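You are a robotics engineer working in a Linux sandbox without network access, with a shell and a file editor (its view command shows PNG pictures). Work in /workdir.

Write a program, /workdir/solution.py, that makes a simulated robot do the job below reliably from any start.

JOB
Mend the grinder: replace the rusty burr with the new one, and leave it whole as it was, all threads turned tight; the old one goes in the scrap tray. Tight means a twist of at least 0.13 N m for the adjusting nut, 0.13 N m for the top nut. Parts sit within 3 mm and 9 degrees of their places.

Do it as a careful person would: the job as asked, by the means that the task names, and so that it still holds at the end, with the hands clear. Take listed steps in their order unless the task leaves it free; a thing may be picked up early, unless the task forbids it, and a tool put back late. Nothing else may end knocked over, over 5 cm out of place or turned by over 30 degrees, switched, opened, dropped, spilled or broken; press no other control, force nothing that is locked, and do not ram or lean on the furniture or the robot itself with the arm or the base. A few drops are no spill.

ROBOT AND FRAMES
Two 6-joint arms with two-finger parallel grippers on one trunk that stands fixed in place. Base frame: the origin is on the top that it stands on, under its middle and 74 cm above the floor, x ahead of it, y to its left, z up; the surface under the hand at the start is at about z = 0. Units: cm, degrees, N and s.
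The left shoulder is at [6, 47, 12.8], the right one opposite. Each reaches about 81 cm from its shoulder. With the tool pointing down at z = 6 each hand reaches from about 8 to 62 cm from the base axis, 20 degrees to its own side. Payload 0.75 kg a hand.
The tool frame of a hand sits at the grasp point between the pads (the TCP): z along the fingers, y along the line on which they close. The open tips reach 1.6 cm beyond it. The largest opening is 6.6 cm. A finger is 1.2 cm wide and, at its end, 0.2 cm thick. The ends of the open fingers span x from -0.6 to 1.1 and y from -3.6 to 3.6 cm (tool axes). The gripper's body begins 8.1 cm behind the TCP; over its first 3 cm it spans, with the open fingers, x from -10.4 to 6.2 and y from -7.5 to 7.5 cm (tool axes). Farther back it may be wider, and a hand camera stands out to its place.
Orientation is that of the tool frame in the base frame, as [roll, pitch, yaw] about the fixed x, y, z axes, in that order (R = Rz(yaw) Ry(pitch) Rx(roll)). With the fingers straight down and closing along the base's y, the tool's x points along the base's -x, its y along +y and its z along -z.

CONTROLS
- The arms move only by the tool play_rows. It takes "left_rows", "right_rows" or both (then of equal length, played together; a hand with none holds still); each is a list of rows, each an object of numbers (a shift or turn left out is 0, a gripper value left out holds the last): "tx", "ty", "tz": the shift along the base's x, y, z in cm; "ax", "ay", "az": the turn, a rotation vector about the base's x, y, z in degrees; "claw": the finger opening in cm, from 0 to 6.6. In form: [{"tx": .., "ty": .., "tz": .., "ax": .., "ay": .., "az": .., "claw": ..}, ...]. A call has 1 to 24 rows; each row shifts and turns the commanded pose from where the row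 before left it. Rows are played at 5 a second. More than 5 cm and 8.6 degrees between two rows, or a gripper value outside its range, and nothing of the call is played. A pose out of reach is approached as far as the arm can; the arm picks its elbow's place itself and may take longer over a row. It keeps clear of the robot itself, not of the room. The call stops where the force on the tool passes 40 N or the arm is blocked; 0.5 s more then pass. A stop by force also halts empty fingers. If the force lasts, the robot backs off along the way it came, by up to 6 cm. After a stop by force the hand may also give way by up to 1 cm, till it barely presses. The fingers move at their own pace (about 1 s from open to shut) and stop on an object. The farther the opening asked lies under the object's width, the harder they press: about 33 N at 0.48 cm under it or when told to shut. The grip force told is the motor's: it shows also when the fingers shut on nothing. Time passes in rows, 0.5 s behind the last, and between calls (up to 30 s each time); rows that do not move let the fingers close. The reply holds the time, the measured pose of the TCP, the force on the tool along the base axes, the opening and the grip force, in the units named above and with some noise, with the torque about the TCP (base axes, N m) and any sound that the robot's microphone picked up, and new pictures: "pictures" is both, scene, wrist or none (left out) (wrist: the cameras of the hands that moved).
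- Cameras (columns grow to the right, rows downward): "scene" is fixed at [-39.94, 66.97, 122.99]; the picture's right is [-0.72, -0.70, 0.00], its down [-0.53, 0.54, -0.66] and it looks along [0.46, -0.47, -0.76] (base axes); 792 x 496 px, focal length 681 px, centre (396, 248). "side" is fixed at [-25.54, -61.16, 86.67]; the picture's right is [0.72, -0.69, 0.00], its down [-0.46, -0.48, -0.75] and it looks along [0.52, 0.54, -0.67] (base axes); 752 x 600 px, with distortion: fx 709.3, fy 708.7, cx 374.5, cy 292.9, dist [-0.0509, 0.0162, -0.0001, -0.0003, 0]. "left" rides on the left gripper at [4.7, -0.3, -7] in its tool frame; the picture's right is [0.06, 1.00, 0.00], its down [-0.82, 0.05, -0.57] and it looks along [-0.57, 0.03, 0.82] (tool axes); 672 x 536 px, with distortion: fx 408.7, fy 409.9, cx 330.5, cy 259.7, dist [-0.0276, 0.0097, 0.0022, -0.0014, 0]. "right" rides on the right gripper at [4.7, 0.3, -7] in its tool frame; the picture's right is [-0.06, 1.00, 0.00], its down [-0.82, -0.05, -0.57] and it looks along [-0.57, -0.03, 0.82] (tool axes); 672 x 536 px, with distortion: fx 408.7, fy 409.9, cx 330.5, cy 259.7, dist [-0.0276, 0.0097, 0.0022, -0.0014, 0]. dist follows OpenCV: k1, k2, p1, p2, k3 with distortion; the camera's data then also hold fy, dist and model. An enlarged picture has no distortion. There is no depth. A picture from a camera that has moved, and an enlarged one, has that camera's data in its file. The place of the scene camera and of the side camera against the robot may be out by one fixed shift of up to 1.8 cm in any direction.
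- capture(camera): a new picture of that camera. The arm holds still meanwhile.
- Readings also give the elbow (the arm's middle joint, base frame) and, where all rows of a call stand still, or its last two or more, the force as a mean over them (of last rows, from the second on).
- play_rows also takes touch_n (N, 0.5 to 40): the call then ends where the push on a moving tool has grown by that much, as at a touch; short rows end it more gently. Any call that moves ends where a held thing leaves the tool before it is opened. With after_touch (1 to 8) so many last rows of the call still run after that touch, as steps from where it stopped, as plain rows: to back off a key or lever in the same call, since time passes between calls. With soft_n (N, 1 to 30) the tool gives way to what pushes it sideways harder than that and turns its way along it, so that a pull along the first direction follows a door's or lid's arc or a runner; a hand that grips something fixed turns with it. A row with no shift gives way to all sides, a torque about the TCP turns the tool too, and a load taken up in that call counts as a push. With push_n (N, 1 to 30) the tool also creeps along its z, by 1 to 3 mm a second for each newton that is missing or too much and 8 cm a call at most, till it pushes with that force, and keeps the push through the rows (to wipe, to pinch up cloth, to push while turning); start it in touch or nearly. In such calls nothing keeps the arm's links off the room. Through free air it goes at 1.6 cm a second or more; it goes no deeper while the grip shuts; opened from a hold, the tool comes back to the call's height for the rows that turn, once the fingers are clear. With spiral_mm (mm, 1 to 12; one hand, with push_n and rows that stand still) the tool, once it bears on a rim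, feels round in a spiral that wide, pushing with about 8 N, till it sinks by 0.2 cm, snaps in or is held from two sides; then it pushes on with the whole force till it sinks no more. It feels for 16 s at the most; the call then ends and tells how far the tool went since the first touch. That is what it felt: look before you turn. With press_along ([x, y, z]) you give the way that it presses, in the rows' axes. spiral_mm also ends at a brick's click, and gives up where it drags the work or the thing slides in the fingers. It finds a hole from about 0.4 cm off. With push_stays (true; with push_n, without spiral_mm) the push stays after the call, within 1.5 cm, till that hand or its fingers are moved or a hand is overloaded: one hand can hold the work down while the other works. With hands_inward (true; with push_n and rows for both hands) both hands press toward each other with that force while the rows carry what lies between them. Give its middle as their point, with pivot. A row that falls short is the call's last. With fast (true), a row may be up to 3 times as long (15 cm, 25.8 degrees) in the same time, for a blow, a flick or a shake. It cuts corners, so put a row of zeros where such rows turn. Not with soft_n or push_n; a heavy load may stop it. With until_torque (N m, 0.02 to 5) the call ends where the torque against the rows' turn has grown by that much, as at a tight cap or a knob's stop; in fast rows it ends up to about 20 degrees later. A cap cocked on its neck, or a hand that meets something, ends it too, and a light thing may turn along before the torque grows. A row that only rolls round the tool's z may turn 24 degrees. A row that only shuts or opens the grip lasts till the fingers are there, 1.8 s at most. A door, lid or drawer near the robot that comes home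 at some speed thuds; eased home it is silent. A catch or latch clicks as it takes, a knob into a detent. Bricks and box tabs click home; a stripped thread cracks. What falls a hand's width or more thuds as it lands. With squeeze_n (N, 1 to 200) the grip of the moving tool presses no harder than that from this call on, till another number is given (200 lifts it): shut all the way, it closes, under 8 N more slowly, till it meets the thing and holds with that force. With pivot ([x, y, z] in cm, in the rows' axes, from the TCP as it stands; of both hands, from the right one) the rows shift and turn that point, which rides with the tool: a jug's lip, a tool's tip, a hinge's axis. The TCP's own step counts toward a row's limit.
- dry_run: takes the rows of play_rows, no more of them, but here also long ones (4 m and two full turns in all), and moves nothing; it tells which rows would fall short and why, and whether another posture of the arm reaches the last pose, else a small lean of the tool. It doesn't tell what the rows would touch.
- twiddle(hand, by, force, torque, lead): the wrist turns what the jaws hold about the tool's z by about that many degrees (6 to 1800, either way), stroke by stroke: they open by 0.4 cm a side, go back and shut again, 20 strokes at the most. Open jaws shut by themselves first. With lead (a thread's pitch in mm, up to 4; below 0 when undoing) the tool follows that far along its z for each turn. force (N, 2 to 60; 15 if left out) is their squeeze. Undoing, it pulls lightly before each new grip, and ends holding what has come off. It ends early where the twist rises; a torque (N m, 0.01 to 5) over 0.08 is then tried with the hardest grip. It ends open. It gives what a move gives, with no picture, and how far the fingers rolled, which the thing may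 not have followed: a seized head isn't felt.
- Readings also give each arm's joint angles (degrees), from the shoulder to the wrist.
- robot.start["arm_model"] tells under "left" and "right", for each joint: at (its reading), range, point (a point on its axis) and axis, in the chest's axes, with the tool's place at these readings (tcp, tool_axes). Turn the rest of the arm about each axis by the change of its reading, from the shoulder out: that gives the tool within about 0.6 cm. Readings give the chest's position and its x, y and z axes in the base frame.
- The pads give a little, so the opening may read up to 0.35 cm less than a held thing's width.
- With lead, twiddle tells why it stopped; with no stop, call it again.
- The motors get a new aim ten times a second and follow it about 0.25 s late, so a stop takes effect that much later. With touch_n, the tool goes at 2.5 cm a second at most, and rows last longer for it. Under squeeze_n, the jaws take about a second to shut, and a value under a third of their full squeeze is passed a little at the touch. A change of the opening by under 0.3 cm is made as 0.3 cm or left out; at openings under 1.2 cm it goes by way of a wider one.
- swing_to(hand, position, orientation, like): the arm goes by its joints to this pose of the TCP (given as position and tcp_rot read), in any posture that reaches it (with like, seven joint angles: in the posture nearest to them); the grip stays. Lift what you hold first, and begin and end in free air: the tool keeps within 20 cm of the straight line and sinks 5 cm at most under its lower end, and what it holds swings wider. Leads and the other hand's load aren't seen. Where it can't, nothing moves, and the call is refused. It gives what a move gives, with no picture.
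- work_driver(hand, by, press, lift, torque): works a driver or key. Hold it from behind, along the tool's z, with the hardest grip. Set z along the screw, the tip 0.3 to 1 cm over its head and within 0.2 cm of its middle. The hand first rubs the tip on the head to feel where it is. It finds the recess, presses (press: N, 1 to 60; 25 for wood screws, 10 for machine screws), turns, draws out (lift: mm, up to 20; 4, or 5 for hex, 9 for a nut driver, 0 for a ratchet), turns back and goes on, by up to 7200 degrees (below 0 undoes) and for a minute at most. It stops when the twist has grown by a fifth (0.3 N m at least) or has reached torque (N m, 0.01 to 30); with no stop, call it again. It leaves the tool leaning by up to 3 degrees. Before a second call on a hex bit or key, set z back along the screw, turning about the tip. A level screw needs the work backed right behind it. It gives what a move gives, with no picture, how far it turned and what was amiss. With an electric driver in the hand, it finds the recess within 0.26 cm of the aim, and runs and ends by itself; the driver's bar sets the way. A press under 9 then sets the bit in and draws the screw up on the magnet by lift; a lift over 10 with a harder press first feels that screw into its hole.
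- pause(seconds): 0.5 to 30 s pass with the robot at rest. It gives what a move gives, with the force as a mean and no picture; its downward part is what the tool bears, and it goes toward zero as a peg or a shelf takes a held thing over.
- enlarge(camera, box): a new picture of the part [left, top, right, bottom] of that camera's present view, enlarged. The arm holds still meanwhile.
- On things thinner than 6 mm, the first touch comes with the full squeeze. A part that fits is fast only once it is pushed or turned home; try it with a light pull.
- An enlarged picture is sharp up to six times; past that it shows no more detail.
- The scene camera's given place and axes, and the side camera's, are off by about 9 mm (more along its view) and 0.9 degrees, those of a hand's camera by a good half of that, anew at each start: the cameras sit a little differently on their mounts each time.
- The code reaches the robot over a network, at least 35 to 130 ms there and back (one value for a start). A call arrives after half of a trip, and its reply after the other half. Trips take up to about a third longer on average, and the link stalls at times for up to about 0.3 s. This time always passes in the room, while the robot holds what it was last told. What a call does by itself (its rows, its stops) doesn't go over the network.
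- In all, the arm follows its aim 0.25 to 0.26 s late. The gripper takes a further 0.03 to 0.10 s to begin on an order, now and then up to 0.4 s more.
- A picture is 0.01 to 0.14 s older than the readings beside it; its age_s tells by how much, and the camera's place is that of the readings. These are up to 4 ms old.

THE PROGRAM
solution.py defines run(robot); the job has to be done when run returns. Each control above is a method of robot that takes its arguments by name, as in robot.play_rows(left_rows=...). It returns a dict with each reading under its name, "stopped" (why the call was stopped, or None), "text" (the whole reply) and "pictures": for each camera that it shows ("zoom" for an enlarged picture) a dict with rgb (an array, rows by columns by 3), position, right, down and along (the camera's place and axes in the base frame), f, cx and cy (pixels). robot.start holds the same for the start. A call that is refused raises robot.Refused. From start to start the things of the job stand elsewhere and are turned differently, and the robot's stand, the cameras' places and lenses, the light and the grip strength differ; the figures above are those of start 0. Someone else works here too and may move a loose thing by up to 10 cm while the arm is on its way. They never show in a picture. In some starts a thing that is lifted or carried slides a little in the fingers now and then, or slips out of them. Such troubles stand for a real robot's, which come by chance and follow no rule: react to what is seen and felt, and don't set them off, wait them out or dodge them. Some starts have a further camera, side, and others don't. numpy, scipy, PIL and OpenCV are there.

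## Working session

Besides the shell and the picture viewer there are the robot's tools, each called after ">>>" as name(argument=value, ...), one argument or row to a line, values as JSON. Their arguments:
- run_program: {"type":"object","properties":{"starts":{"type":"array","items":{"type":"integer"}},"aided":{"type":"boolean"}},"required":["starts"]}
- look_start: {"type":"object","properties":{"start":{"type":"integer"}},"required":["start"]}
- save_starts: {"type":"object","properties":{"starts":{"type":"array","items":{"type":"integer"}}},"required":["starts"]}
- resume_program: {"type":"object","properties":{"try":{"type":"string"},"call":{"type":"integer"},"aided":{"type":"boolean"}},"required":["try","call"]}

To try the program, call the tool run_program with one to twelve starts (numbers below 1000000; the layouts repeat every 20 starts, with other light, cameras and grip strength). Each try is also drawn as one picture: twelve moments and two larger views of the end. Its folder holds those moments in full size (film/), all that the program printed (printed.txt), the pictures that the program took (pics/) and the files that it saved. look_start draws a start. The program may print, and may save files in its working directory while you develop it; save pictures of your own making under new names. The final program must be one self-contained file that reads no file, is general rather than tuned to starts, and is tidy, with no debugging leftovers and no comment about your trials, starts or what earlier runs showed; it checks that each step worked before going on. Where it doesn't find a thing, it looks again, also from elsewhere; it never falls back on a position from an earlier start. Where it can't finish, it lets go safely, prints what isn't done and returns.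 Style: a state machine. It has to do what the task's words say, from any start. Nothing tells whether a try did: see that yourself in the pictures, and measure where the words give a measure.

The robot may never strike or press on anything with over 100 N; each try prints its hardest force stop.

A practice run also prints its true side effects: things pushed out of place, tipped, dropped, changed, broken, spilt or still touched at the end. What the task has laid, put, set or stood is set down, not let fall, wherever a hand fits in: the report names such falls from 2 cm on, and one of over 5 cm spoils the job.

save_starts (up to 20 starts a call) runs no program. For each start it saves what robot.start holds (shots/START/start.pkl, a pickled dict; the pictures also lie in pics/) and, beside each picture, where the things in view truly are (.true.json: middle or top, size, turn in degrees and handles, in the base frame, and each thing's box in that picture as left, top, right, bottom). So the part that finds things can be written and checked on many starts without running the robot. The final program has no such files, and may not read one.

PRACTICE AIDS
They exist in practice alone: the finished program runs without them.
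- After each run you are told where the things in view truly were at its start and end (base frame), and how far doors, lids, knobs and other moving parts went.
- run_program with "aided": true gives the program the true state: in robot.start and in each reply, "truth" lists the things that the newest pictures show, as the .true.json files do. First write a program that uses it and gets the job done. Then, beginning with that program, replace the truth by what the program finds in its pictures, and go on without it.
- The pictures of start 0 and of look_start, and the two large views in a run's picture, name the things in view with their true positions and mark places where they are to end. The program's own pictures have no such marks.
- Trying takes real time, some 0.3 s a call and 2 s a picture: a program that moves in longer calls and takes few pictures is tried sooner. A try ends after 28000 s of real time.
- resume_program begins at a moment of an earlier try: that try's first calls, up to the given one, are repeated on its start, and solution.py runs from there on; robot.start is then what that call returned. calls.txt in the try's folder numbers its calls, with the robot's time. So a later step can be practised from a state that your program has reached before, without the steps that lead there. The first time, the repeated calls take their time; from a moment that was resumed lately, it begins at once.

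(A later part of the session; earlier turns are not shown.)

View /workdir/v/a.jpg

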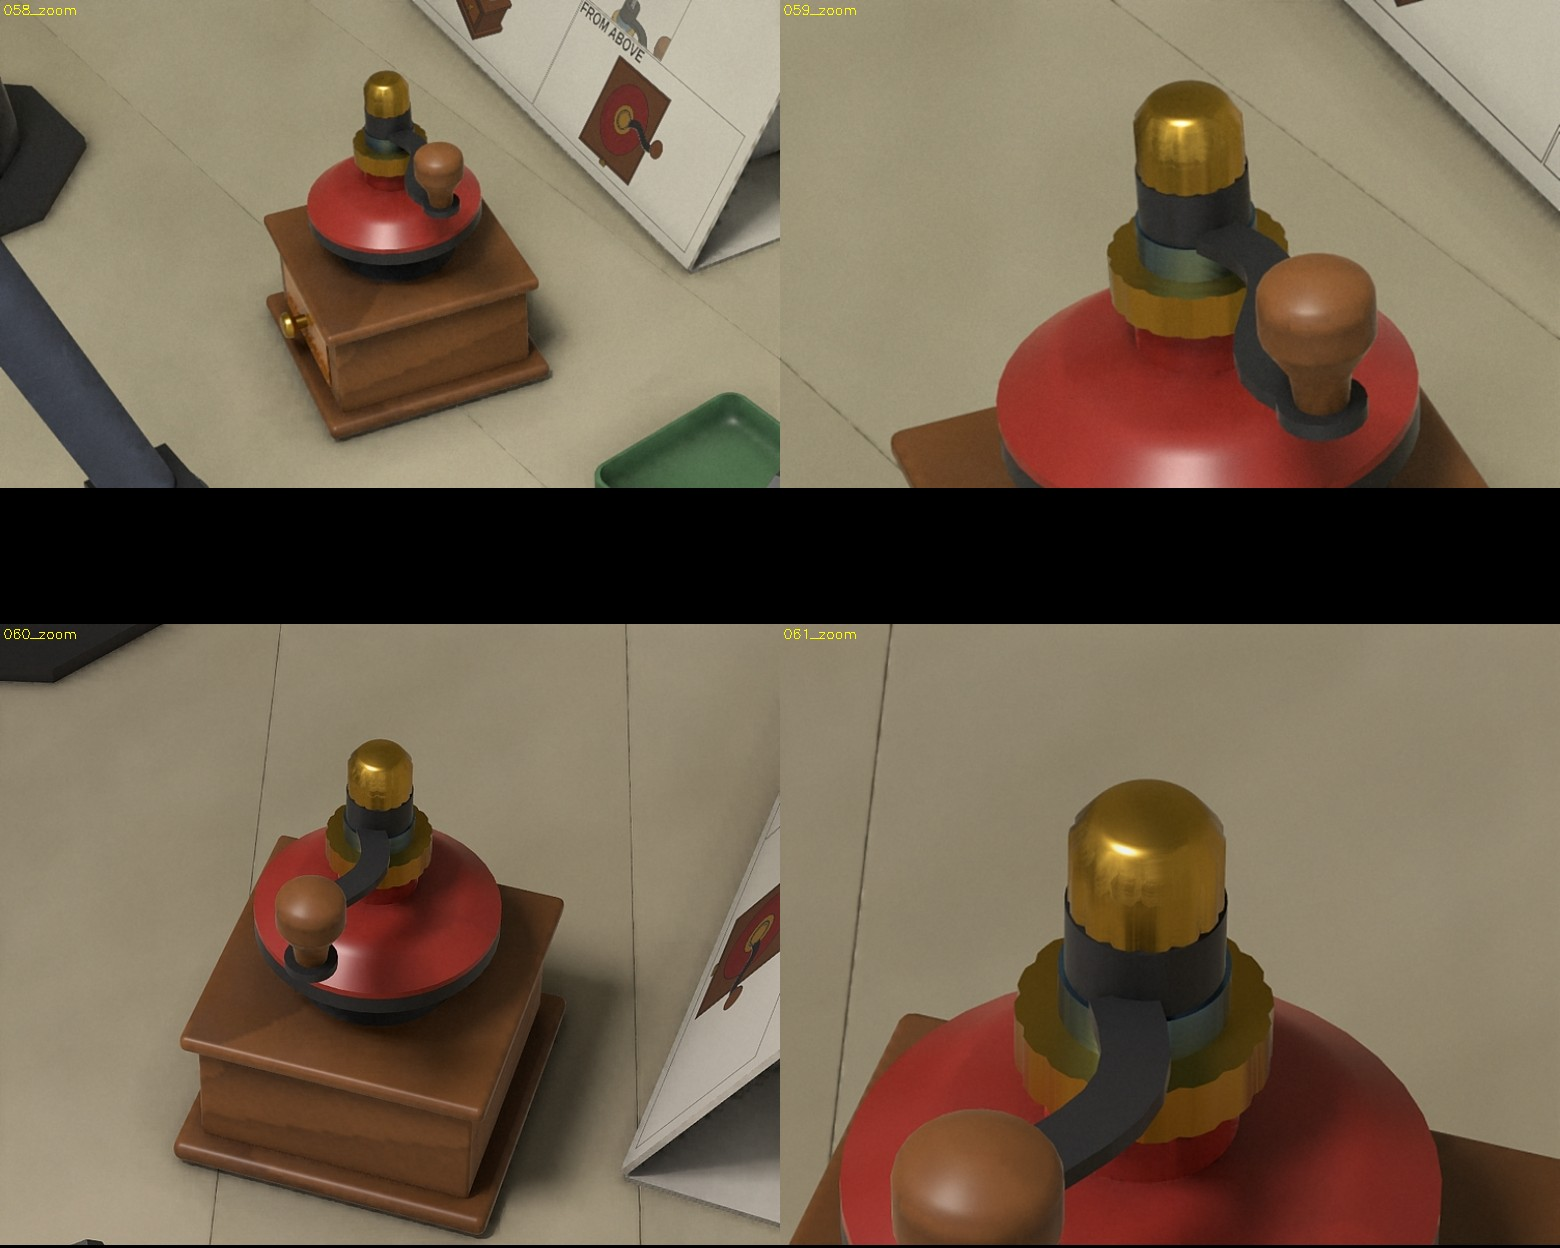

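```bash
cd /workdir; cat > dev/ld.py <<'E'
import pickle,glob,json,os,cv2,numpy as np
from scipy.spatial.transform import Rotation as Rot
np.set_printoptions(precision=3,suppress=True,linewidth=170)
def load(run):
    """list of (n,name,kw,reply); replies with pictures get 'file' entries"""
    L=[]
    with open(f'{run}/log.pkl','rb') as f:
        while True:
            try: L.append(pickle.load(f))
            except EOFError: break
    files=sorted(glob.glob(f'{run}/pics/*.png'),key=lambda f:int(os.path.basename(f).split('_')[0]))
    by={}
    for f in files: by.setdefault(os.path.basename(f)[:-4].split('_')[1],[]).append(f)
    for c,fs in by.items():
        rs=[r['pictures'][c] for n,name,kw,r in L if c in r['pictures']]
        for p,f in zip(rs[::-1],fs[::-1]): p['file']=f
    last={}
    for n,name,kw,r in L:
        if 'left_position' in r: last=r
        r['state']=last
    return L
def pic(p):
    q=dict(p); q['rgb']=cv2.imread(p['file'])[:,:,::-1].copy(); return q
def toolT(r,side):
    T=np.eye(4); T[:3,:3]=Rot.from_euler('xyz',r[side+'_tcp_rot'],degrees=True).as_matrix(); T[:3,3]=r[side+'_position']; return T
def camT(p):
    T=np.eye(4); U,_,V=np.linalg.svd(np.c_[p['right'],p['down'],p['along']]); T[:3,:3]=U@V; T[:3,3]=p['position']; return T
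E
python3 - <<'E'
import sys; sys.path.insert(0,'/workdir/dev')
from ld import *
L=load('/workdir/runs/004_start3')
for n,name,kw,r in L:
    for c,p in r['pictures'].items():
        side=kw.get('camera',c)
        if side in('left','right'):
            M=np.linalg.inv(toolT(r['state'],side))@camT(p)
            print(n,c,p['file'][-13:],M[:3,3],Rot.from_matrix(M[:3,:3]).as_euler('xyz',degrees=True),r['state'][side+'_opening'],p['age_s'],[k for k in r if k not in('pictures','state')] if n in(4,5) else '')
E
```

```text
0 right 000_right.png [ 4.768  0.106 -6.994] [-35.106  -0.018  93.38 ] 6.6 0.127 
0 left /000_left.png [ 4.672 -0.283 -6.985] [-35.028  -0.039  86.53 ] 6.6 0.106 
5 left /006_left.png [ 4.678 -0.298 -6.993] [-35.124  -0.021  86.583] 6.6 0.127 ['stopped', 'text', 'taken', 'truth']
6 zoom /007_zoom.png [ 4.678 -0.298 -6.993] [-35.124  -0.021  86.583] 6.6 0.117 
9 left /010_left.png [ 4.668 -0.298 -6.993] [-35.088  -0.057  86.583] 5.0 0.118 
12 left /013_left.png [ 4.68  -0.298 -6.985] [-35.18   -0.073  86.585] 3.5 0.121 
15 left /017_left.png [ 4.68  -0.298 -6.985] [-35.175  -0.078  86.586] 2.01 0.112 
16 zoom /018_zoom.png [ 4.68  -0.298 -6.985] [-35.175  -0.078  86.586] 2.01 0.129 
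19 left /021_left.png [ 4.68  -0.298 -6.985] [-35.175  -0.078  86.586] 1.19 0.12 
22 left /025_left.png [ 4.68  -0.288 -6.985] [-35.167  -0.087  86.587] 0.0 0.12 
23 zoom /026_zoom.png [ 4.68  -0.288 -6.985] [-35.167  -0.087  86.587] 0.0 0.134 
30 right 034_right.png [ 4.746  0.096 -7.003] [-35.067   0.046  93.343] 6.6 0.13 
31 zoom /035_zoom.png [ 4.746  0.096 -7.003] [-35.067   0.046  93.343] 6.6 0.108 
34 right 039_right.png [ 4.76   0.113 -6.982] [-35.041  -0.003  93.434] 5.0 0.132 
37 right 042_right.png [ 4.758  0.114 -6.983] [-35.041  -0.014  93.435] 3.5 0.112 
40 right 046_right.png [ 4.742  0.111 -6.993] [-35.028  -0.032  93.354] 2.01 0.126 
41 zoom /047_zoom.png [ 4.742  0.111 -6.993] [-35.026  -0.032  93.354] 2.01 0.106 
44 right 050_right.png [ 4.735  0.107 -6.993] [-35.029   0.03   93.352] 1.19 0.133 
47 right 053_right.png [ 4.735  0.107 -6.993] [-35.03   -0.011  93.347] 0.0 0.124 
48 zoom /054_zoom.png [ 4.735  0.107 -6.993] [-35.03   -0.011  93.347] 0.0 0.127 
58 left /066_left.png [ 4.649 -0.276 -6.989] [-35.104   0.053  86.488] 6.56 0.127 
61 left /069_left.png [ 4.667 -0.295 -6.963] [-35.134   0.096  86.591] 6.56 0.106 
64 left /072_left.png [ 4.696 -0.264 -6.964] [-35.114   0.081  86.493] 6.56 0.119 
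67 left /076_left.png [ 4.644 -0.301 -6.986] [-35.103   0.044  86.487] 6.56 0.121 
70 left /079_left.png [ 4.678 -0.306 -6.988] [-35.098   0.078  86.525] 6.56 0.133 
73 left /082_left.png [ 4.666 -0.315 -6.992] [-35.138   0.023  86.564] 6.56 0.113 
76 left /085_left.png [ 4.69  -0.279 -7.002] [-35.064   0.097  86.496] 6.56 0.125 
79 left /089_left.png [ 4.677 -0.296 -6.974] [-35.038   0.038  86.556] 6.56 0.117 
82 left /093_left.png [ 4.685 -0.314 -6.939] [-35.109  -0.013  86.485] 6.56 0.118 
85 left /096_left.png [ 4.696 -0.303 -6.969] [-35.046   0.095  86.512] 6.56 0.111 
88 left /099_left.png [ 4.681 -0.305 -6.997] [-35.051   0.016  86.532] 6.56 0.105 
91 left /103_left.png [ 4.661 -0.297 -6.977] [-35.013  -0.042  86.573] 6.56 0.115 
94 left /106_left.png [ 4.677 -0.284 -6.99 ] [-35.119   0.083  86.501] 6.56 0.118 
97 left /110_left.png [ 4.669 -0.291 -7.002] [-35.066   0.027  86.57 ] 6.56 0.132 
100 left /113_left.png [ 4.672 -0.287 -6.98 ] [-35.134   0.059  86.566] 6.56 0.12 
103 left /116_left.png [ 4.68  -0.281 -6.993] [-35.105   0.036  86.533] 6.56 0.109 
106 left /120_left.png [ 4.694 -0.3   -6.981] [-35.109  -0.022  86.554] 6.56 0.113 
109 left /123_left.png [ 4.66  -0.317 -6.985] [-35.066  -0.071  86.484] 6.56 0.129 
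112 left /127_left.png [ 4.699 -0.269 -6.968] [-35.067  -0.032  86.522] 6.56 0.103 
115 left /130_left.png [ 4.681 -0.289 -6.994] [-35.046  -0.038  86.547] 6.56 0.11 
```

```bash
cd /workdir; cat > dev/fing.py <<'E'
import sys; sys.path.insert(0,'/workdir/dev')
from ld import *
from scipy.ndimage import map_coordinates
from scipy.optimize import least_squares
def und(p):
    im=p['rgb']
    if 'dist' in p:
        K=np.array([[p['f'],0,p['cx']-.5],[0,p['fy'],p['cy']-.5],[0,0,1]]); N=K.copy(); N[1,1]=p['f']
        m=cv2.initUndistortRectifyMap(K,np.array(p['dist']),None,N,im.shape[1::-1],cv2.CV_32FC1)
        im=cv2.remap(im,*m,cv2.INTER_CUBIC,borderMode=cv2.BORDER_REPLICATE)
    return im,(p['f'],p['cx']-.5,p['cy']-.5)
def proj(K,M,X):
    Y=(X-M[:3,3])@M[:3,:3]; return K[0]*Y[:,:2]/Y[:,2:]+K[1:]
def mv(M,d):
    N=M.copy(); N[:3,3]+=d[:3]; N[:3,:3]=Rot.from_rotvec(d[3:],degrees=True).as_matrix()@M[:3,:3]; return N
if __name__=='__main__':
    L=load('/workdir/runs/004_start3'); out=[]
    for n in (5,15,30,40):
        _,name,kw,r=L[n]; side=kw['camera']; p=pic(r['pictures'][side]); im,K=und(p); im=(255*(im/255.)**.6).astype(np.uint8)
        M=np.linalg.inv(toolT(r['state'],side))@camT(p); w=r['state'][side+'_opening']
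        im=cv2.resize(im,None,fx=1.2,fy=1.2)
        for s in (1,-1):
            X=np.array([[1.2,2.2,-2],[.6,.2,1.6],[.6,0,1.6],[-.6,0,1.6],[-.9,0.1,-3]])+[0,w/2,0]; X[:,1]*=s
            cv2.polylines(im,[(proj(K,M,X)*1.2).astype(np.int32)],False,(0,255,0))
        out.append(im)
    cv2.imwrite('/workdir/v/a.jpg',np.vstack([np.hstack(out[:2]),np.hstack(out[2:])])[:,:,::-1])
E
python3 dev/fing.py
```

```text
(no output)
```

View /workdir/v/a.jpg

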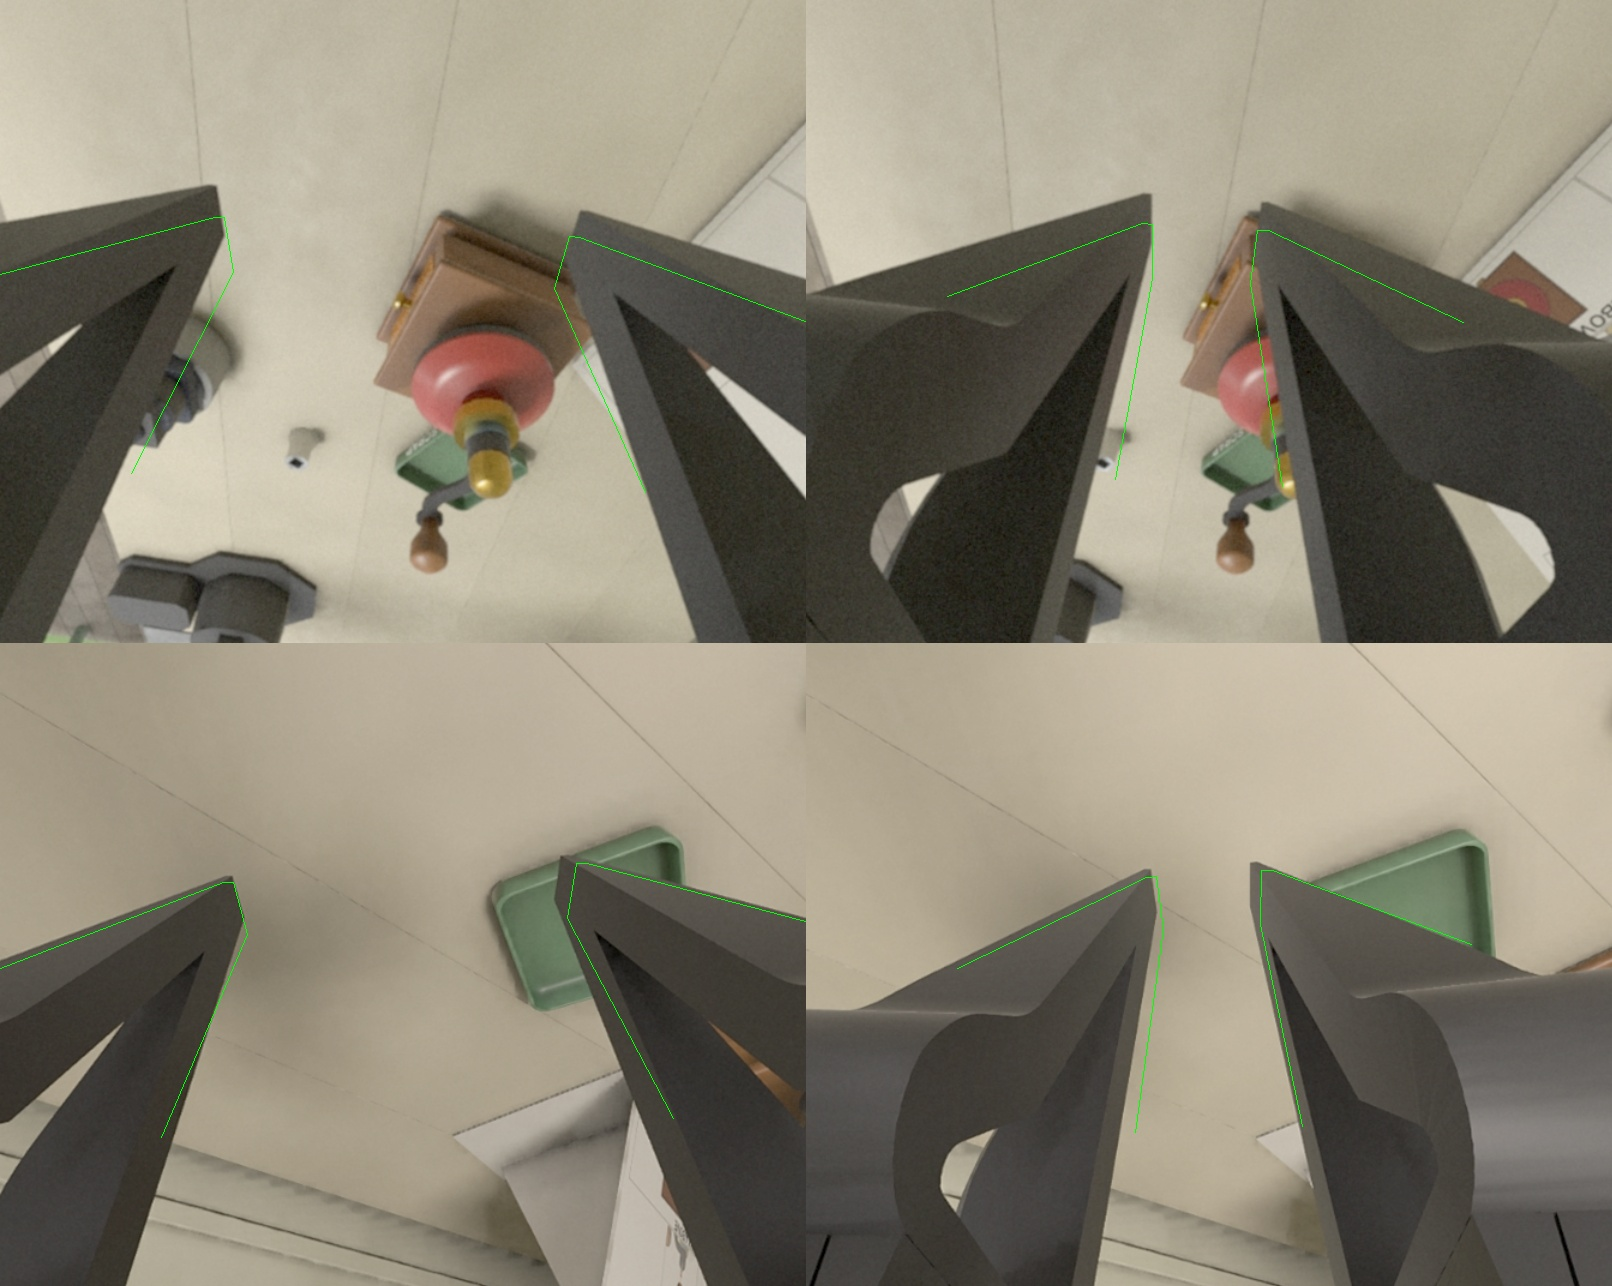

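```bash
cd /workdir; cat > dev/fing2.py <<'E'
from fing import *
obs=[]  # (key,w,gray,K,M0)
NOM={}
for run in ('004_start3','004_start5'):
    for n,name,kw,r in load('/workdir/runs/'+run):
        side=kw.get('camera')
        if side in('left','right') and n<50:
            p=pic(list(r['pictures'].values())[0]); im,K=und(p); w=r['state'][side+'_opening']
            if w<1: continue
            NOM.setdefault(side,[]).append(np.linalg.inv(toolT(r['state'],side))@camT(p))
            obs.append(((int(run[-1]),side),w,cv2.GaussianBlur(im.astype(np.float32).max(2),(0,0),.7),K))
for i in range(20):
    s=pickle.load(open(f'/workdir/shots/{i}/start.pkl','rb'))
    for side in('left','right'):
        im,K=und(s['pictures'][side]); obs.append(((i,side),6.6,cv2.GaussianBlur(im.astype(np.float32).max(2),(0,0),.7),K))
for s in NOM:
    M=np.eye(4); M[:3,3]=np.mean([m[:3,3] for m in NOM[s]],0); M[:3,:3]=Rot.from_matrix([m[:3,:3] for m in NOM[s]]).mean().as_matrix(); NOM[s]=M
    print(s,M[:3,3],Rot.from_matrix(M[:3,:3]).as_euler('xyz',degrees=True))
keys=sorted({o[0] for o in obs})
g=np.array([1.2,2.2, .6,.2, 0.,0., -.6,0.,-.7,.15])
def lines(g):
    return [(np.array([g[0],g[1],-2]),np.array([g[2],g[3],1.6])),(np.array([.5,g[4],1.6]),np.array([-.45,g[5],1.6])),(np.array([g[6],g[7],1.6]),np.array([g[8],g[9],-3]))]
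TS=[np.linspace(0,.93,24),np.linspace(.05,.85,8),np.linspace(.05,1.2,30)]
def pts(g,w):
    for s in(1,-1):
        for k,(a,b) in enumerate(lines(g)):
            yield s,k,(a+[0,w/2,0])*[1,s,1],(b+[0,w/2,0])*[1,s,1]
def measure(o,M,g,R):
    key,w,gr,K=o; out=[]
    for s,k,a,b in pts(g,w):
        X=a+TS[k][:,None]*(b-a); u=proj(K,M,X); t=u[-1]-u[0]; t/=np.linalg.norm(t); n=np.array([t[1],-t[0]])*-s
        d=np.arange(-R,R+.1,.5); q=u[:,None]+d[None,:,None]*n
        v=map_coordinates(gr,[q[...,1],q[...,0]],order=1,cval=np.nan)
        G=v[:,2:]-v[:,:-2]; Gs=G/(v[:,1:-1]+20); Gs=np.nan_to_num(Gs); G=np.nan_to_num(G)
        for i in range(len(u)):
            j=Gs[i].argmax(); lo=max(j-3,1); j=lo+G[i,lo:j+5].argmax()
            if not 0<j<G.shape[1]-1 or G[i,j]<10 or v[i,max(0,j-6)]>110: continue
            e=.5*(G[i,j-1]-G[i,j+1])/min(G[i,j-1]-2*G[i,j]+G[i,j+1],-1e-6)
            out.append((s,k,*(u[i]+n*(d[j+1]+.5*np.clip(e,-1,1)))))
    return np.array(out)
def res(o,m,M,g):
    key,w,gr,K=o; r=np.zeros(len(m))
    for s,k,a,b in pts(g,w):
        sel=(m[:,0]==s)&(m[:,1]==k); u=proj(K,M,np.array([a,b])); t=u[1]-u[0]; t/=np.linalg.norm(t)
        r[sel]=(m[sel,2:]-u[0])@np.array([t[1],-t[0]])
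    return r*409/K[0]
D={k:np.zeros(6) for k in keys}; SIG=np.array([.3]*3+[.3]*3)
for it,R in enumerate((40,25,12,6,4,3)):
    ms=[measure(o,mv(NOM[o[0][1]],D[o[0]]),g,R*o[3][0]/409) for o in obs]
    def f(x):
        gg=x[:10] if it>0 else g; dd=x[10:].reshape(-1,6)
        r=np.concatenate([res(o,m,mv(NOM[o[0][1]],dd[keys.index(o[0])]),gg) for o,m in zip(obs,ms)])
        c=R/10; r=np.sign(r)*np.sqrt(np.log1p((r/c)**2))*c/max(c,.4)
        return np.r_[r,(dd/SIG).ravel(),(x[:10]-g)*.5]
    x=least_squares(f,np.r_[g,np.concatenate([D[k] for k in keys])],max_nfev=12).x
    g=x[:10] if it else g; D=dict(zip(keys,x[10:].reshape(-1,6)))
    print(it,g,flush=True)
for k in keys:
    r=np.concatenate([res(o,m,mv(NOM[k[1]],D[k]),g) for o,m in zip(obs,ms) if o[0]==k]); print(k,D[k],len(r),np.median(abs(r)).round(2))
for s in NOM: print(s,np.mean([D[k] for k in keys if k[1]==s],0),np.std([D[k] for k in keys if k[1]==s],0))
E
cd dev; time python3 fing2.py
```

```text
left [ 4.686 -0.295 -6.985] [-35.149  -0.04   86.582]
right [ 4.735  0.109 -6.998] [-35.052   0.019  93.402]
0 [ 1.2   2.2   0.6   0.2   0.    0.   -0.6   0.   -0.7   0.15]
1 [ 1.571  1.764  0.841  0.206 -0.008 -0.01  -0.144 -0.008 -1.812  0.457]
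2 [ 1.577  1.769  0.851  0.202 -0.024  0.013 -0.132 -0.015 -1.816  0.459]
3 [ 1.576  1.767  0.851  0.194 -0.017  0.001 -0.124 -0.018 -1.811  0.458]
4 [ 1.576  1.766  0.849  0.198 -0.014 -0.006 -0.122 -0.019 -1.812  0.458]
5 [ 1.577  1.767  0.849  0.201 -0.013 -0.01  -0.121 -0.019 -1.809  0.457]
(0, 'left') [-0.407  0.046  0.101  0.016 -0.047  0.183] 114 0.08
(0, 'right') [ 0.167  0.484  0.331 -0.161  0.009  0.223] 116 0.07
(1, 'left') [ 0.262 -0.042 -0.198  0.121  0.227 -0.434] 112 0.07
(1, 'right') [-0.113 -0.266 -0.085  0.528 -0.148 -0.128] 118 0.09
(2, 'left') [ 0.117  0.067 -0.013  0.451  0.197 -0.323] 118 0.06
(2, 'right') [-0.033  0.234 -0.517 -0.001  0.429  0.373] 122 0.06
(3, 'left') [-0.389  0.005  0.168  0.153 -0.159 -0.584] 685 0.14
(3, 'right') [ 0.331  0.283 -0.433  0.33  -0.206  0.55 ] 862 0.15
(4, 'left') [-0.113 -0.486  0.245 -0.117 -0.092 -0.207] 109 0.06
(4, 'right') [ 0.121  0.342 -0.48   0.402 -0.538 -0.027] 122 0.07
(5, 'left') [ 0.092  0.22   0.289 -0.584  0.446 -0.238] 700 0.13
(5, 'right') [-0.583  0.045  0.834  0.682  0.155  0.449] 781 0.17
(6, 'left') [-0.48   0.385 -0.217 -0.077 -0.101 -0.664] 109 0.09
(6, 'right') [ 0.269  0.277 -0.062  0.218 -0.046  0.488] 118 0.08
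(7, 'left') [ 0.207 -0.443  0.369 -0.321  0.63  -0.161] 105 0.07
(7, 'right') [-0.156  0.26   0.222  0.061  0.23  -0.273] 114 0.06
(8, 'left') [-0.239  0.662  0.127 -0.161 -0.303 -0.117] 51 0.12
(8, 'right') [-0.085  0.181  0.138  0.065  0.184  0.627] 114 0.07
(9, 'left') [ 0.601  0.136 -1.132  0.114  0.037 -0.285] 119 0.06
(9, 'right') [-0.17   0.47   0.433  0.347 -0.457 -0.009] 115 0.1
(10, 'left') [ 0.324 -0.157  0.521 -0.717 -0.109  0.088] 114 0.06
(10, 'right') [-0.279  0.44   0.562  0.187 -0.803  0.616] 113 0.06
(11, 'left') [-0.244  0.208  0.029 -0.282 -0.092 -0.449] 117 0.07
(11, 'right') [-0.931  0.019  0.469 -0.289  0.479  0.737] 111 0.07
(12, 'left') [ 0.268 -0.367 -0.295 -0.28  -0.281  0.311] 122 0.06
(12, 'right') [ 0.038  0.308 -0.065  0.069 -0.139  0.3  ] 119 0.07
(13, 'left') [ 0.44   0.022 -0.631 -0.275  0.478 -0.49 ] 94 0.1
(13, 'right') [-0.398 -0.106  0.678 -0.053  0.084  0.304] 110 0.07
(14, 'left') [-0.508 -0.147  1.044 -0.182  0.144 -0.156] 100 0.09
(14, 'right') [ 0.23   0.139 -0.289  0.325 -0.074  0.558] 121 0.08
(15, 'left') [ 0.936  0.222 -0.362  0.261 -0.158  0.145] 124 0.07
(15, 'right') [-0.406  0.243  0.026  0.259 -0.218  0.156] 108 0.07
(16, 'left') [ 0.143  0.048 -0.233 -0.246  0.465 -0.432] 118 0.08
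(16, 'right') [ 0.452  0.842  0.023 -0.28  -0.014 -0.294] 118 0.08
(17, 'left') [-0.287 -0.338  0.409 -0.539  0.228  0.241] 114 0.07
(17, 'right') [-0.006 -0.176  0.351  0.07  -0.356  0.281] 116 0.06
(18, 'left') [ 0.372 -0.017 -0.304 -0.467  0.366  0.005] 112 0.06
(18, 'right') [ 0.501 -0.27   0.436  0.193 -0.242  0.663] 114 0.07
(19, 'left') [ 0.224 -0.162 -0.631 -0.499 -0.265  0.154] 38 0.08
(19, 'right') [-0.265 -0.149  0.688 -0.37   0.209  0.043] 108 0.08
left [ 0.066 -0.007 -0.036 -0.181  0.081 -0.171] [0.379 0.275 0.467 0.296 0.278 0.283]
right [-0.066  0.18   0.163  0.129 -0.073  0.282] [0.346 0.276 0.394 0.268 0.311 0.306]
real	3m35.840s
user	3m53.055s
sys	0m0.805s
```

```bash
cd /workdir; mkdir -p src; cat > src/a_geom.py <<'E'
import numpy as np
import cv2
from scipy.ndimage import gaussian_filter1d, map_coordinates
from scipy.optimize import least_squares
from scipy.spatial.transform import Rotation

# ---------------------------------------------------------------- geometry (cm, degrees)

inv = np.linalg.inv
norm = np.linalg.norm


def frame(at=(0, 0, 0), turn=(0, 0, 0)):
    """Rigid transform from a position and a rotation vector."""
    T = np.eye(4)
    T[:3, :3] = Rotation.from_rotvec(np.array(turn, float), degrees=True).as_matrix()
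    T[:3, 3] = at
    return T


def upright(x, y, z=0.0, yaw=0.0):
    return frame((x, y, z), (0, 0, yaw))


def apply(T, points):
    return np.asarray(points, float) @ T[:3, :3].T + T[:3, 3]


def turn_of(T):
    return Rotation.from_matrix(T[:3, :3]).as_rotvec(degrees=True)


def twist_of(T):
    return np.r_[T[:3, 3], turn_of(T)]


def yaw_of(T):
    return np.degrees(np.arctan2(T[1, 0], T[0, 0]))


def tilt_of(T):
    return np.degrees(np.arccos(np.clip(abs(T[2, 2]), 0, 1)))


def wrap(angle, period=360.0):
    return (angle + period / 2) % period - period / 2


def bearing(v):
    return np.degrees(np.arctan2(v[1], v[0]))


def heading(yaw):
    return np.array([np.cos(np.radians(yaw)), np.sin(np.radians(yaw))])


E
cat > src/c_vision.py <<'E'
# ---------------------------------------------------------------- outline tracking

def log_colour(rgb):
    """Brightness and two hue channels; shading and colour cast only add to them."""
    r, g, b = np.moveaxis(np.log(np.asarray(rgb, np.float32) + 10), -1, 0)
    return np.stack([(r + g + b) / 4, 1.6 * (r - g), 1.1 * (g - b)], -1)


class View:
    """An undistorted picture with its pinhole camera and the camera's pose as read."""

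    def __init__(self, picture):
        rgb = np.ascontiguousarray(picture['rgb'])
        self.size = np.array(rgb.shape[1::-1])
        self.f = picture['f']
        self.centre = np.array([picture['cx'], picture['cy']]) - 0.5
        if 'dist' in picture:
            ideal = np.array([[self.f, 0, self.centre[0]], [0, self.f, self.centre[1]], [0, 0, 1]])
            real = ideal.copy()
            real[1, 1] = picture['fy']
            maps = cv2.initUndistortRectifyMap(real, np.array(picture['dist'], float), None, ideal,
                                               rgb.shape[1::-1], cv2.CV_32FC1)
            rgb = cv2.remap(rgb, *maps, cv2.INTER_CUBIC, borderMode=cv2.BORDER_REPLICATE)
        self.rgb = rgb.astype(np.float32)
        u, _, v = np.linalg.svd(np.c_[picture['right'], picture['down'], picture['along']])
        self.read = np.eye(4)
        self.read[:3, :3] = u @ v
        self.read[:3, 3] = picture['position']

    def project(self, points):
        """Pixels of points given in the camera's frame."""
        return self.f * points[..., :2] / np.maximum(points[..., 2:], 0.3) + self.centre

    def inside(self, pixels, margin=0):
        return np.all((pixels >= margin) & (pixels <= self.size - 1 - margin), -1)

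    def sample(self, pixels):
        p = pixels.astype(np.float32)
        return cv2.remap(self.rgb, p[..., 0], p[..., 1], cv2.INTER_LINEAR, borderMode=cv2.BORDER_REPLICATE)

    def on_level(self, camera, pixels, z):
        """Where the rays through the pixels meet the level z, for that camera pose."""
        p = np.asarray(pixels, float)
        rays = np.concatenate([(p - self.centre) / self.f, np.ones_like(p[..., :1])], -1) @ camera[:3, :3].T
        return camera[:3, 3] + rays * (z - camera[2, 3]) / np.minimum(rays[..., 2:], -1e-3)


class Outline:
    """Points on the visible outlines of bodies, each given as (solids, pose in the camera), back to front."""

    def __init__(self, view, bodies, traced=None, spacing=5.0):
        solids = [(b, s) for b, (model, _) in enumerate(bodies) for s in model]
        layers = np.zeros(view.size[::-1], np.uint8)
        samples = []
        for k, (b, solid) in enumerate(solids):
            seen = apply(bodies[b][1], solid.points)
            pixels = view.project(seen)
            hull = cv2.convexHull(pixels.astype(np.float32), returnPoints=False)[:, 0]
            cv2.fillConvexPoly(layers, np.round(pixels[hull] * 8).astype(np.int32), k + 1, shift=3)
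            if not solid.weight or (traced is not None and b not in traced):
                continue
            after = np.roll(hull, -1)
            along = pixels[after] - pixels[hull]
            length = norm(along, axis=1) + 1e-9
            ends = np.cumsum(length)
            arc = np.arange(spacing / 2, ends[-1], spacing)
            e = np.searchsorted(ends, arc)
            i, j, t = hull[e], after[e], 1 - (ends[e] - arc) / length[e]
            at = pixels[i] + t[:, None] * along[e]
            t = t * seen[i, 2] / (t * seen[i, 2] + (1 - t) * seen[j, 2])
            points = solid.points[i] + t[:, None] * (solid.points[j] - solid.points[i])
            normal = np.c_[along[e, 1], -along[e, 0]] / length[e, None]
            samples.append(np.c_[np.full(len(e), k), points, at, normal, i, j, t][view.inside(at, 5)])
        rows = np.concatenate(samples) if samples else np.zeros((0, 11))
        own, at, normal = rows[:, 0].astype(int) + 1, rows[:, 4:6], rows[:, 6:8]

        def layer(offset):
            p = np.clip(np.round(at + offset * normal).astype(int), 0, view.size - 1)
            return layers[p[:, 1], p[:, 0]]

        paints = log_colour([PAINT['table']] + [PAINT[s.paint] for _, s in solids])
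        step = paints[layer(2.5)] - paints[own]
        crease = np.array([False] + [s.crease for _, s in solids])[own]
        keep = (layer(-1.5) <= own) & (layer(-3.5) <= own) & (layer(2.5) < own) & (layer(4) < own)
        keep &= crease | (norm(step, axis=1) > 0.05)
        own, rows = own[keep] - 1, rows[keep]
        self.view, self.layers, self.solids, self.rows = view, layers, solids, rows
        self.points, self.pixels, self.normal, self.step = rows[:, 1:4], rows[:, 4:6], rows[:, 6:8], step[keep]
        self.body = np.array([b for b, _ in solids])[own]
        self.weight = np.array([s.weight for _, s in solids], float)[own]
        self.name = np.array([s.name for _, s in solids])[own]

    def search(self, reach):
        """Offset along its normal of the likeliest colour edge for each point, and the edge's quality (0 to 1)."""
        count = len(self.pixels)
        if not count:
            return np.zeros(0), np.zeros(0)
        offsets = np.arange(-reach - 3, reach + 3.01, 0.5)
        line = self.pixels[:, None] + offsets[None, :, None] * self.normal[:, None]
        tangent = self.normal[:, None, ::-1] * [1, -1]
        profile = np.mean([self.view.sample(line + s * tangent) for s in (-2, -1, 0, 1, 2)], 0)
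        slope = gaussian_filter1d(profile, 1.8, axis=1, order=1) * 2
        change = gaussian_filter1d(log_colour(profile), 1.8, axis=1, order=1) * 2
        strength = norm(change, axis=2)
        size = norm(self.step, axis=1)
        agree = np.einsum('nkc,nc->nk', change, self.step) / (strength * size[:, None] + 1e-6)
        trust = np.clip(size / 0.7, 0, 1)[:, None]
        strength *= 1 - trust + trust * np.clip(0.25 + agree, 0, 1)
        strength *= self.view.inside(line, 1)
        score = np.sqrt(strength) * np.exp(-0.5 * (offsets / (1.2 * reach)) ** 2)
        peak = np.zeros(score.shape, bool)
        peak[:, 6:-6] = (strength[:, 6:-6] >= strength[:, 5:-7]) & (strength[:, 6:-6] > strength[:, 7:-5])
        best = np.clip(np.argmax(score * peak, 1), 6, len(offsets) - 7)
        n = np.arange(count)
        quality = np.clip((strength[n, best] - 0.012) / 0.04, 0, 1) * peak[n, best]
        window = best[:, None] + np.arange(-4, 5)
        ridge = np.einsum('nkc,nc->nk', slope[n[:, None], window], slope[n, best])
        top = 1 + np.argmax(ridge[:, 1:-1], 1)
        a, b, c = (ridge[n, top + d] for d in (-1, 0, 1))
        fine = np.clip(0.5 * (a - c) / np.minimum(a - 2 * b + c, -1e-6), -1, 1)
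        return offsets[best + top - 4] + 0.5 * fine, quality


class Fit:
    """A body's pose in the camera, fitted to edges about a guess that has the given spread in the body's axes."""

    def __init__(self, view, solids, guess, spread, reach, behind=(), before=()):
        spread = np.broadcast_to(np.asarray(spread, float), 6)
        self.pose, self.spread, self.support = guess, spread, 0.0
        self.outline, self.hit = None, np.zeros(0, bool)
        state = np.zeros(6)
        reaches = [reach]
        while reaches[-1] > 3:
            reaches.append(max(3, reaches[-1] * 0.6))
        for reach in reaches + [2.5]:
            outline = Outline(view, [*behind, (solids, self.pose), *before], traced=[len(behind)])
            if len(outline.pixels) < 8:
                return
            offset, quality = outline.search(reach)
            target = outline.pixels + offset[:, None] * outline.normal

            def misfit(x):
                seen = view.project(apply(guess @ frame(x[:3], x[3:]), outline.points))
                return np.sum((seen - target) * outline.normal, 1)

            slopes = np.array([misfit(state + 1e-3 * d) - misfit(state) for d in np.eye(6)]).T / 1e-3
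            noise = max(1.5, reach / 2)
            for scale in np.array([0.6, 0.4, 0.3, 0.25, 0.2]) * reach:
                miss = misfit(state)
                weight = outline.weight * quality / (1 + (miss / scale) ** 2) / noise ** 2
                normal = slopes.T @ (weight[:, None] * slopes) + np.diag(spread ** -2.0)
                state = state - np.linalg.solve(normal, slopes.T @ (weight * miss) + state / spread ** 2)
            self.pose = guess @ frame(state[:3], state[3:])
        self.outline, self.target, self.miss = outline, target, misfit(state)
        self.hit = (np.abs(self.miss) < 1.0 + view.f / 1000) & (quality > 0.2)
        self.information = normal - np.diag(spread ** -2.0)
        self.spread = np.sqrt(np.diag(inv(normal)))
        self.support = float(np.average(self.hit, weights=outline.weight))

    def share(self, *names):
        """The share of the outline points of these solids that lie on an edge."""
        if self.outline is None:
            return 0.0
        chosen = np.isin(self.outline.name, names)
        return float(self.hit[chosen].mean()) if chosen.sum() >= 4 else 0.0


E
cat > src/b_model.py <<'E'
# ---------------------------------------------------------------- shapes

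PAINT = dict(table=(175, 163, 130), wood=(115, 70, 38), red=(150, 42, 34), iron=(48, 46, 46), brass=(135, 95, 20),
             blue=(72, 86, 84), steel=(140, 135, 120), rust=(105, 62, 36), green=(62, 98, 58), black=(24, 23, 20))


class Solid:
    """A convex piece. Its outline counts with that weight; a crease shows even against its own paint."""

    def __init__(self, name, paint, points, weight=1.0, crease=False):
        self.name, self.paint, self.weight, self.crease = name, paint, weight, crease
        self.points = np.asarray(points, float)


def lathe(*profile, at=(0, 0)):
    """Points of a turned shape from (radius, z) pairs."""
    ring = np.array([heading(a) for a in np.arange(0, 360, 5.0)])
    return np.concatenate([np.c_[r * ring + at, np.full(len(ring), z)] for r, z in profile])


def block(*profile, corner=0.0):
    """Points of a square shape from (half width, z) pairs."""
    angles = np.add.outer(np.arange(4) * 90.0, np.linspace(0, 90, 5) if corner else [45.0])
    return np.array([[*((half - corner) * np.sign(heading(row.mean())) + corner * heading(a)), z]
                     for half, z in profile for row in angles for a in row])


def fingers(opening):
    shape = np.array([(0.85, 0.2, 1.6), (0.85, -0.012, 1.6), (-0.12, -0.015, 1.6), (1.76, 2.16, -2.9), (2.3, 9, -2.6),
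                      (-2.95, 0.78, -6.1), (-2.95, 9, -6.1)]) + (0, opening / 2, 0)
    return [Solid('finger', 'black', shape * (1, side, 1)) for side in (1, -1)]


E
cat > dev/gm.py <<'E'
import sys; sys.path.insert(0,'/workdir/dev')
from ld import *
for f in ('a_geom','b_model','c_vision'): exec(open(f'/workdir/src/{f}.py').read())
def draw(view,bodies,k=1.0,fit=None,gamma=.7):
    im=cv2.resize((255*(view.rgb.clip(0,255)/255)**gamma).astype(np.uint8),None,fx=k,fy=k,interpolation=cv2.INTER_CUBIC)
    if bodies:
        o=Outline(view,bodies)
        for p in o.pixels: cv2.circle(im,tuple(np.round(((p+.5)*k-.5)*8).astype(int).tolist()),6,(0,255,255),-1,cv2.LINE_AA,3)
    for f in ([] if fit is None else fit if isinstance(fit,list) else [fit]):
      if f.outline is not None:
        for p,h in zip(f.outline.pixels,f.hit): cv2.circle(im,tuple(np.round(((p+.5)*k-.5)*8).astype(int).tolist()),7,(0,255,0) if h else (255,0,255),-1,cv2.LINE_AA,3)
    return im
def sheet(ims,cols,w,out='/workdir/v/a.jpg',asp=.8):
    o=[]
    for im in ims:
        h=int(w*asp); s=min(w/im.shape[1],h/im.shape[0]); im=cv2.resize(im,None,fx=s,fy=s,interpolation=cv2.INTER_AREA)
        c=np.zeros((h,w,3),np.uint8); c[:im.shape[0],:im.shape[1]]=im[:h,:w]; o.append(c)
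    while len(o)%cols: o.append(o[0]*0)
    cv2.imwrite(out,np.vstack([np.hstack(o[j:j+cols]) for j in range(0,len(o),cols)])[:,:,::-1],[1,90])
G0=dict(bw=6.8,bz0=.25,bz1=.7,xw=5.75,tw=6.5,tz0=6.4,tz1=6.8,hr=5.0,hz=9.7,cr=5.0,cz1=10.6,c2r=3.9,c2z=11.8,ar=2.06,nr=1.23,nz=18.7,kx=8.4,ky=0,kr=1.2,kz0=18.6,kz1=19.4,hub=1.25)
def gmodel(g):
    g=type('G',(),g)
    return [Solid('foot','wood',block((g.bw,g.bz0),(g.bw,g.bz1),corner=.25)),
            Solid('box','wood',block((g.xw,.9),(g.xw,6.2)),0),
            Solid('plate','wood',block((g.tw,g.tz0),(g.tw,g.tz1),corner=.25)),
            Solid('hopper','iron',lathe((2.8,7.2),(g.hr,g.hz),(g.hr,10.3))),
            Solid('cover','red',lathe((g.cr,10.3),(g.cr,g.cz1),(g.c2r,g.c2z),(1.3,12.7))),
            Solid('hub','red',lathe((g.hub,12.6),(g.hub,14)),0),
            Solid('adj','brass',lathe((g.ar,14),(g.ar,15.1))),
            Solid('collar','blue',lathe((1.4,15.1),(1.4,16))),
            Solid('crankhub','iron',lathe((1.3,16),(1.3,17.4))),
            Solid('top','brass',lathe((g.nr,17.4),(g.nr,g.nz),(.9,19.15),(.4,19.38))),
            Solid('knob','wood',lathe((.6,16.8),(g.kr,g.kz0),(g.kr,g.kz1),(.7,19.85),at=(g.kx,g.ky)))]
if __name__=='__main__':
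    ims=[]
    for run,ns in(('004_start5',(51,52)),('004_start3',(53,54))):
        L=load('/workdir/runs/'+run); T={t['name']:t for t in L[0][3]['truth']}; c=T['top nut']
        W=upright(*c['centre'][:2],0,c['yaw'])
        for n in ns:
            v=View(pic(L[n][3]['pictures']['zoom'])); m=gmodel(G0)
            P=inv(v.read)@W
            red=(v.rgb[...,0]>2.2*v.rgb[...,1])&(v.rgb[...,0]>90); nn,lab,st,cen=cv2.connectedComponentsWithStats(red.astype(np.uint8)); 
            if n in(51,53):
                u=cen[1+st[1:,4].argmax()]; q=apply(P,[0,0,11.2]); d=(u-v.project(q))*q[2]/v.f; P=frame((*d,0))@P
                f=Fit(v,m,P,[1,1,1,.5,.5,1],25); P0=f.pose
            else: f=Fit(v,m,P0,[.1,.1,.1,.1,.1,.1],6)
            print(f.support,twist_of(inv(P)@f.pose)); ims.append(draw(v,None,1,f))
    sheet(ims,2,792,asp=.7)
E
cd dev; python3 -c "
from ld import *
for n,name,kw,r in load('/workdir/runs/004_start5')[48:56]: print(n,name,kw.get('camera'))"; python3 gm.py
```

```text
48 enlarge right
49 play_rows None
50 play_rows None
51 enlarge scene
52 enlarge scene
53 enlarge side
54 enlarge side
55 pause None
0.6991869918699187 [-0.841  1.166  0.043 -0.106 -0.007 -0.964]
0.6223628691983122 [-1.2    0.898  0.364 -0.138  0.026 -0.97 ]
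0.266173752310536 [-1.8   -0.285 -0.709  0.284  0.695  0.768]
0.12267657992565056 [-1.125  1.374 -1.874  0.274  0.704  0.775]
```

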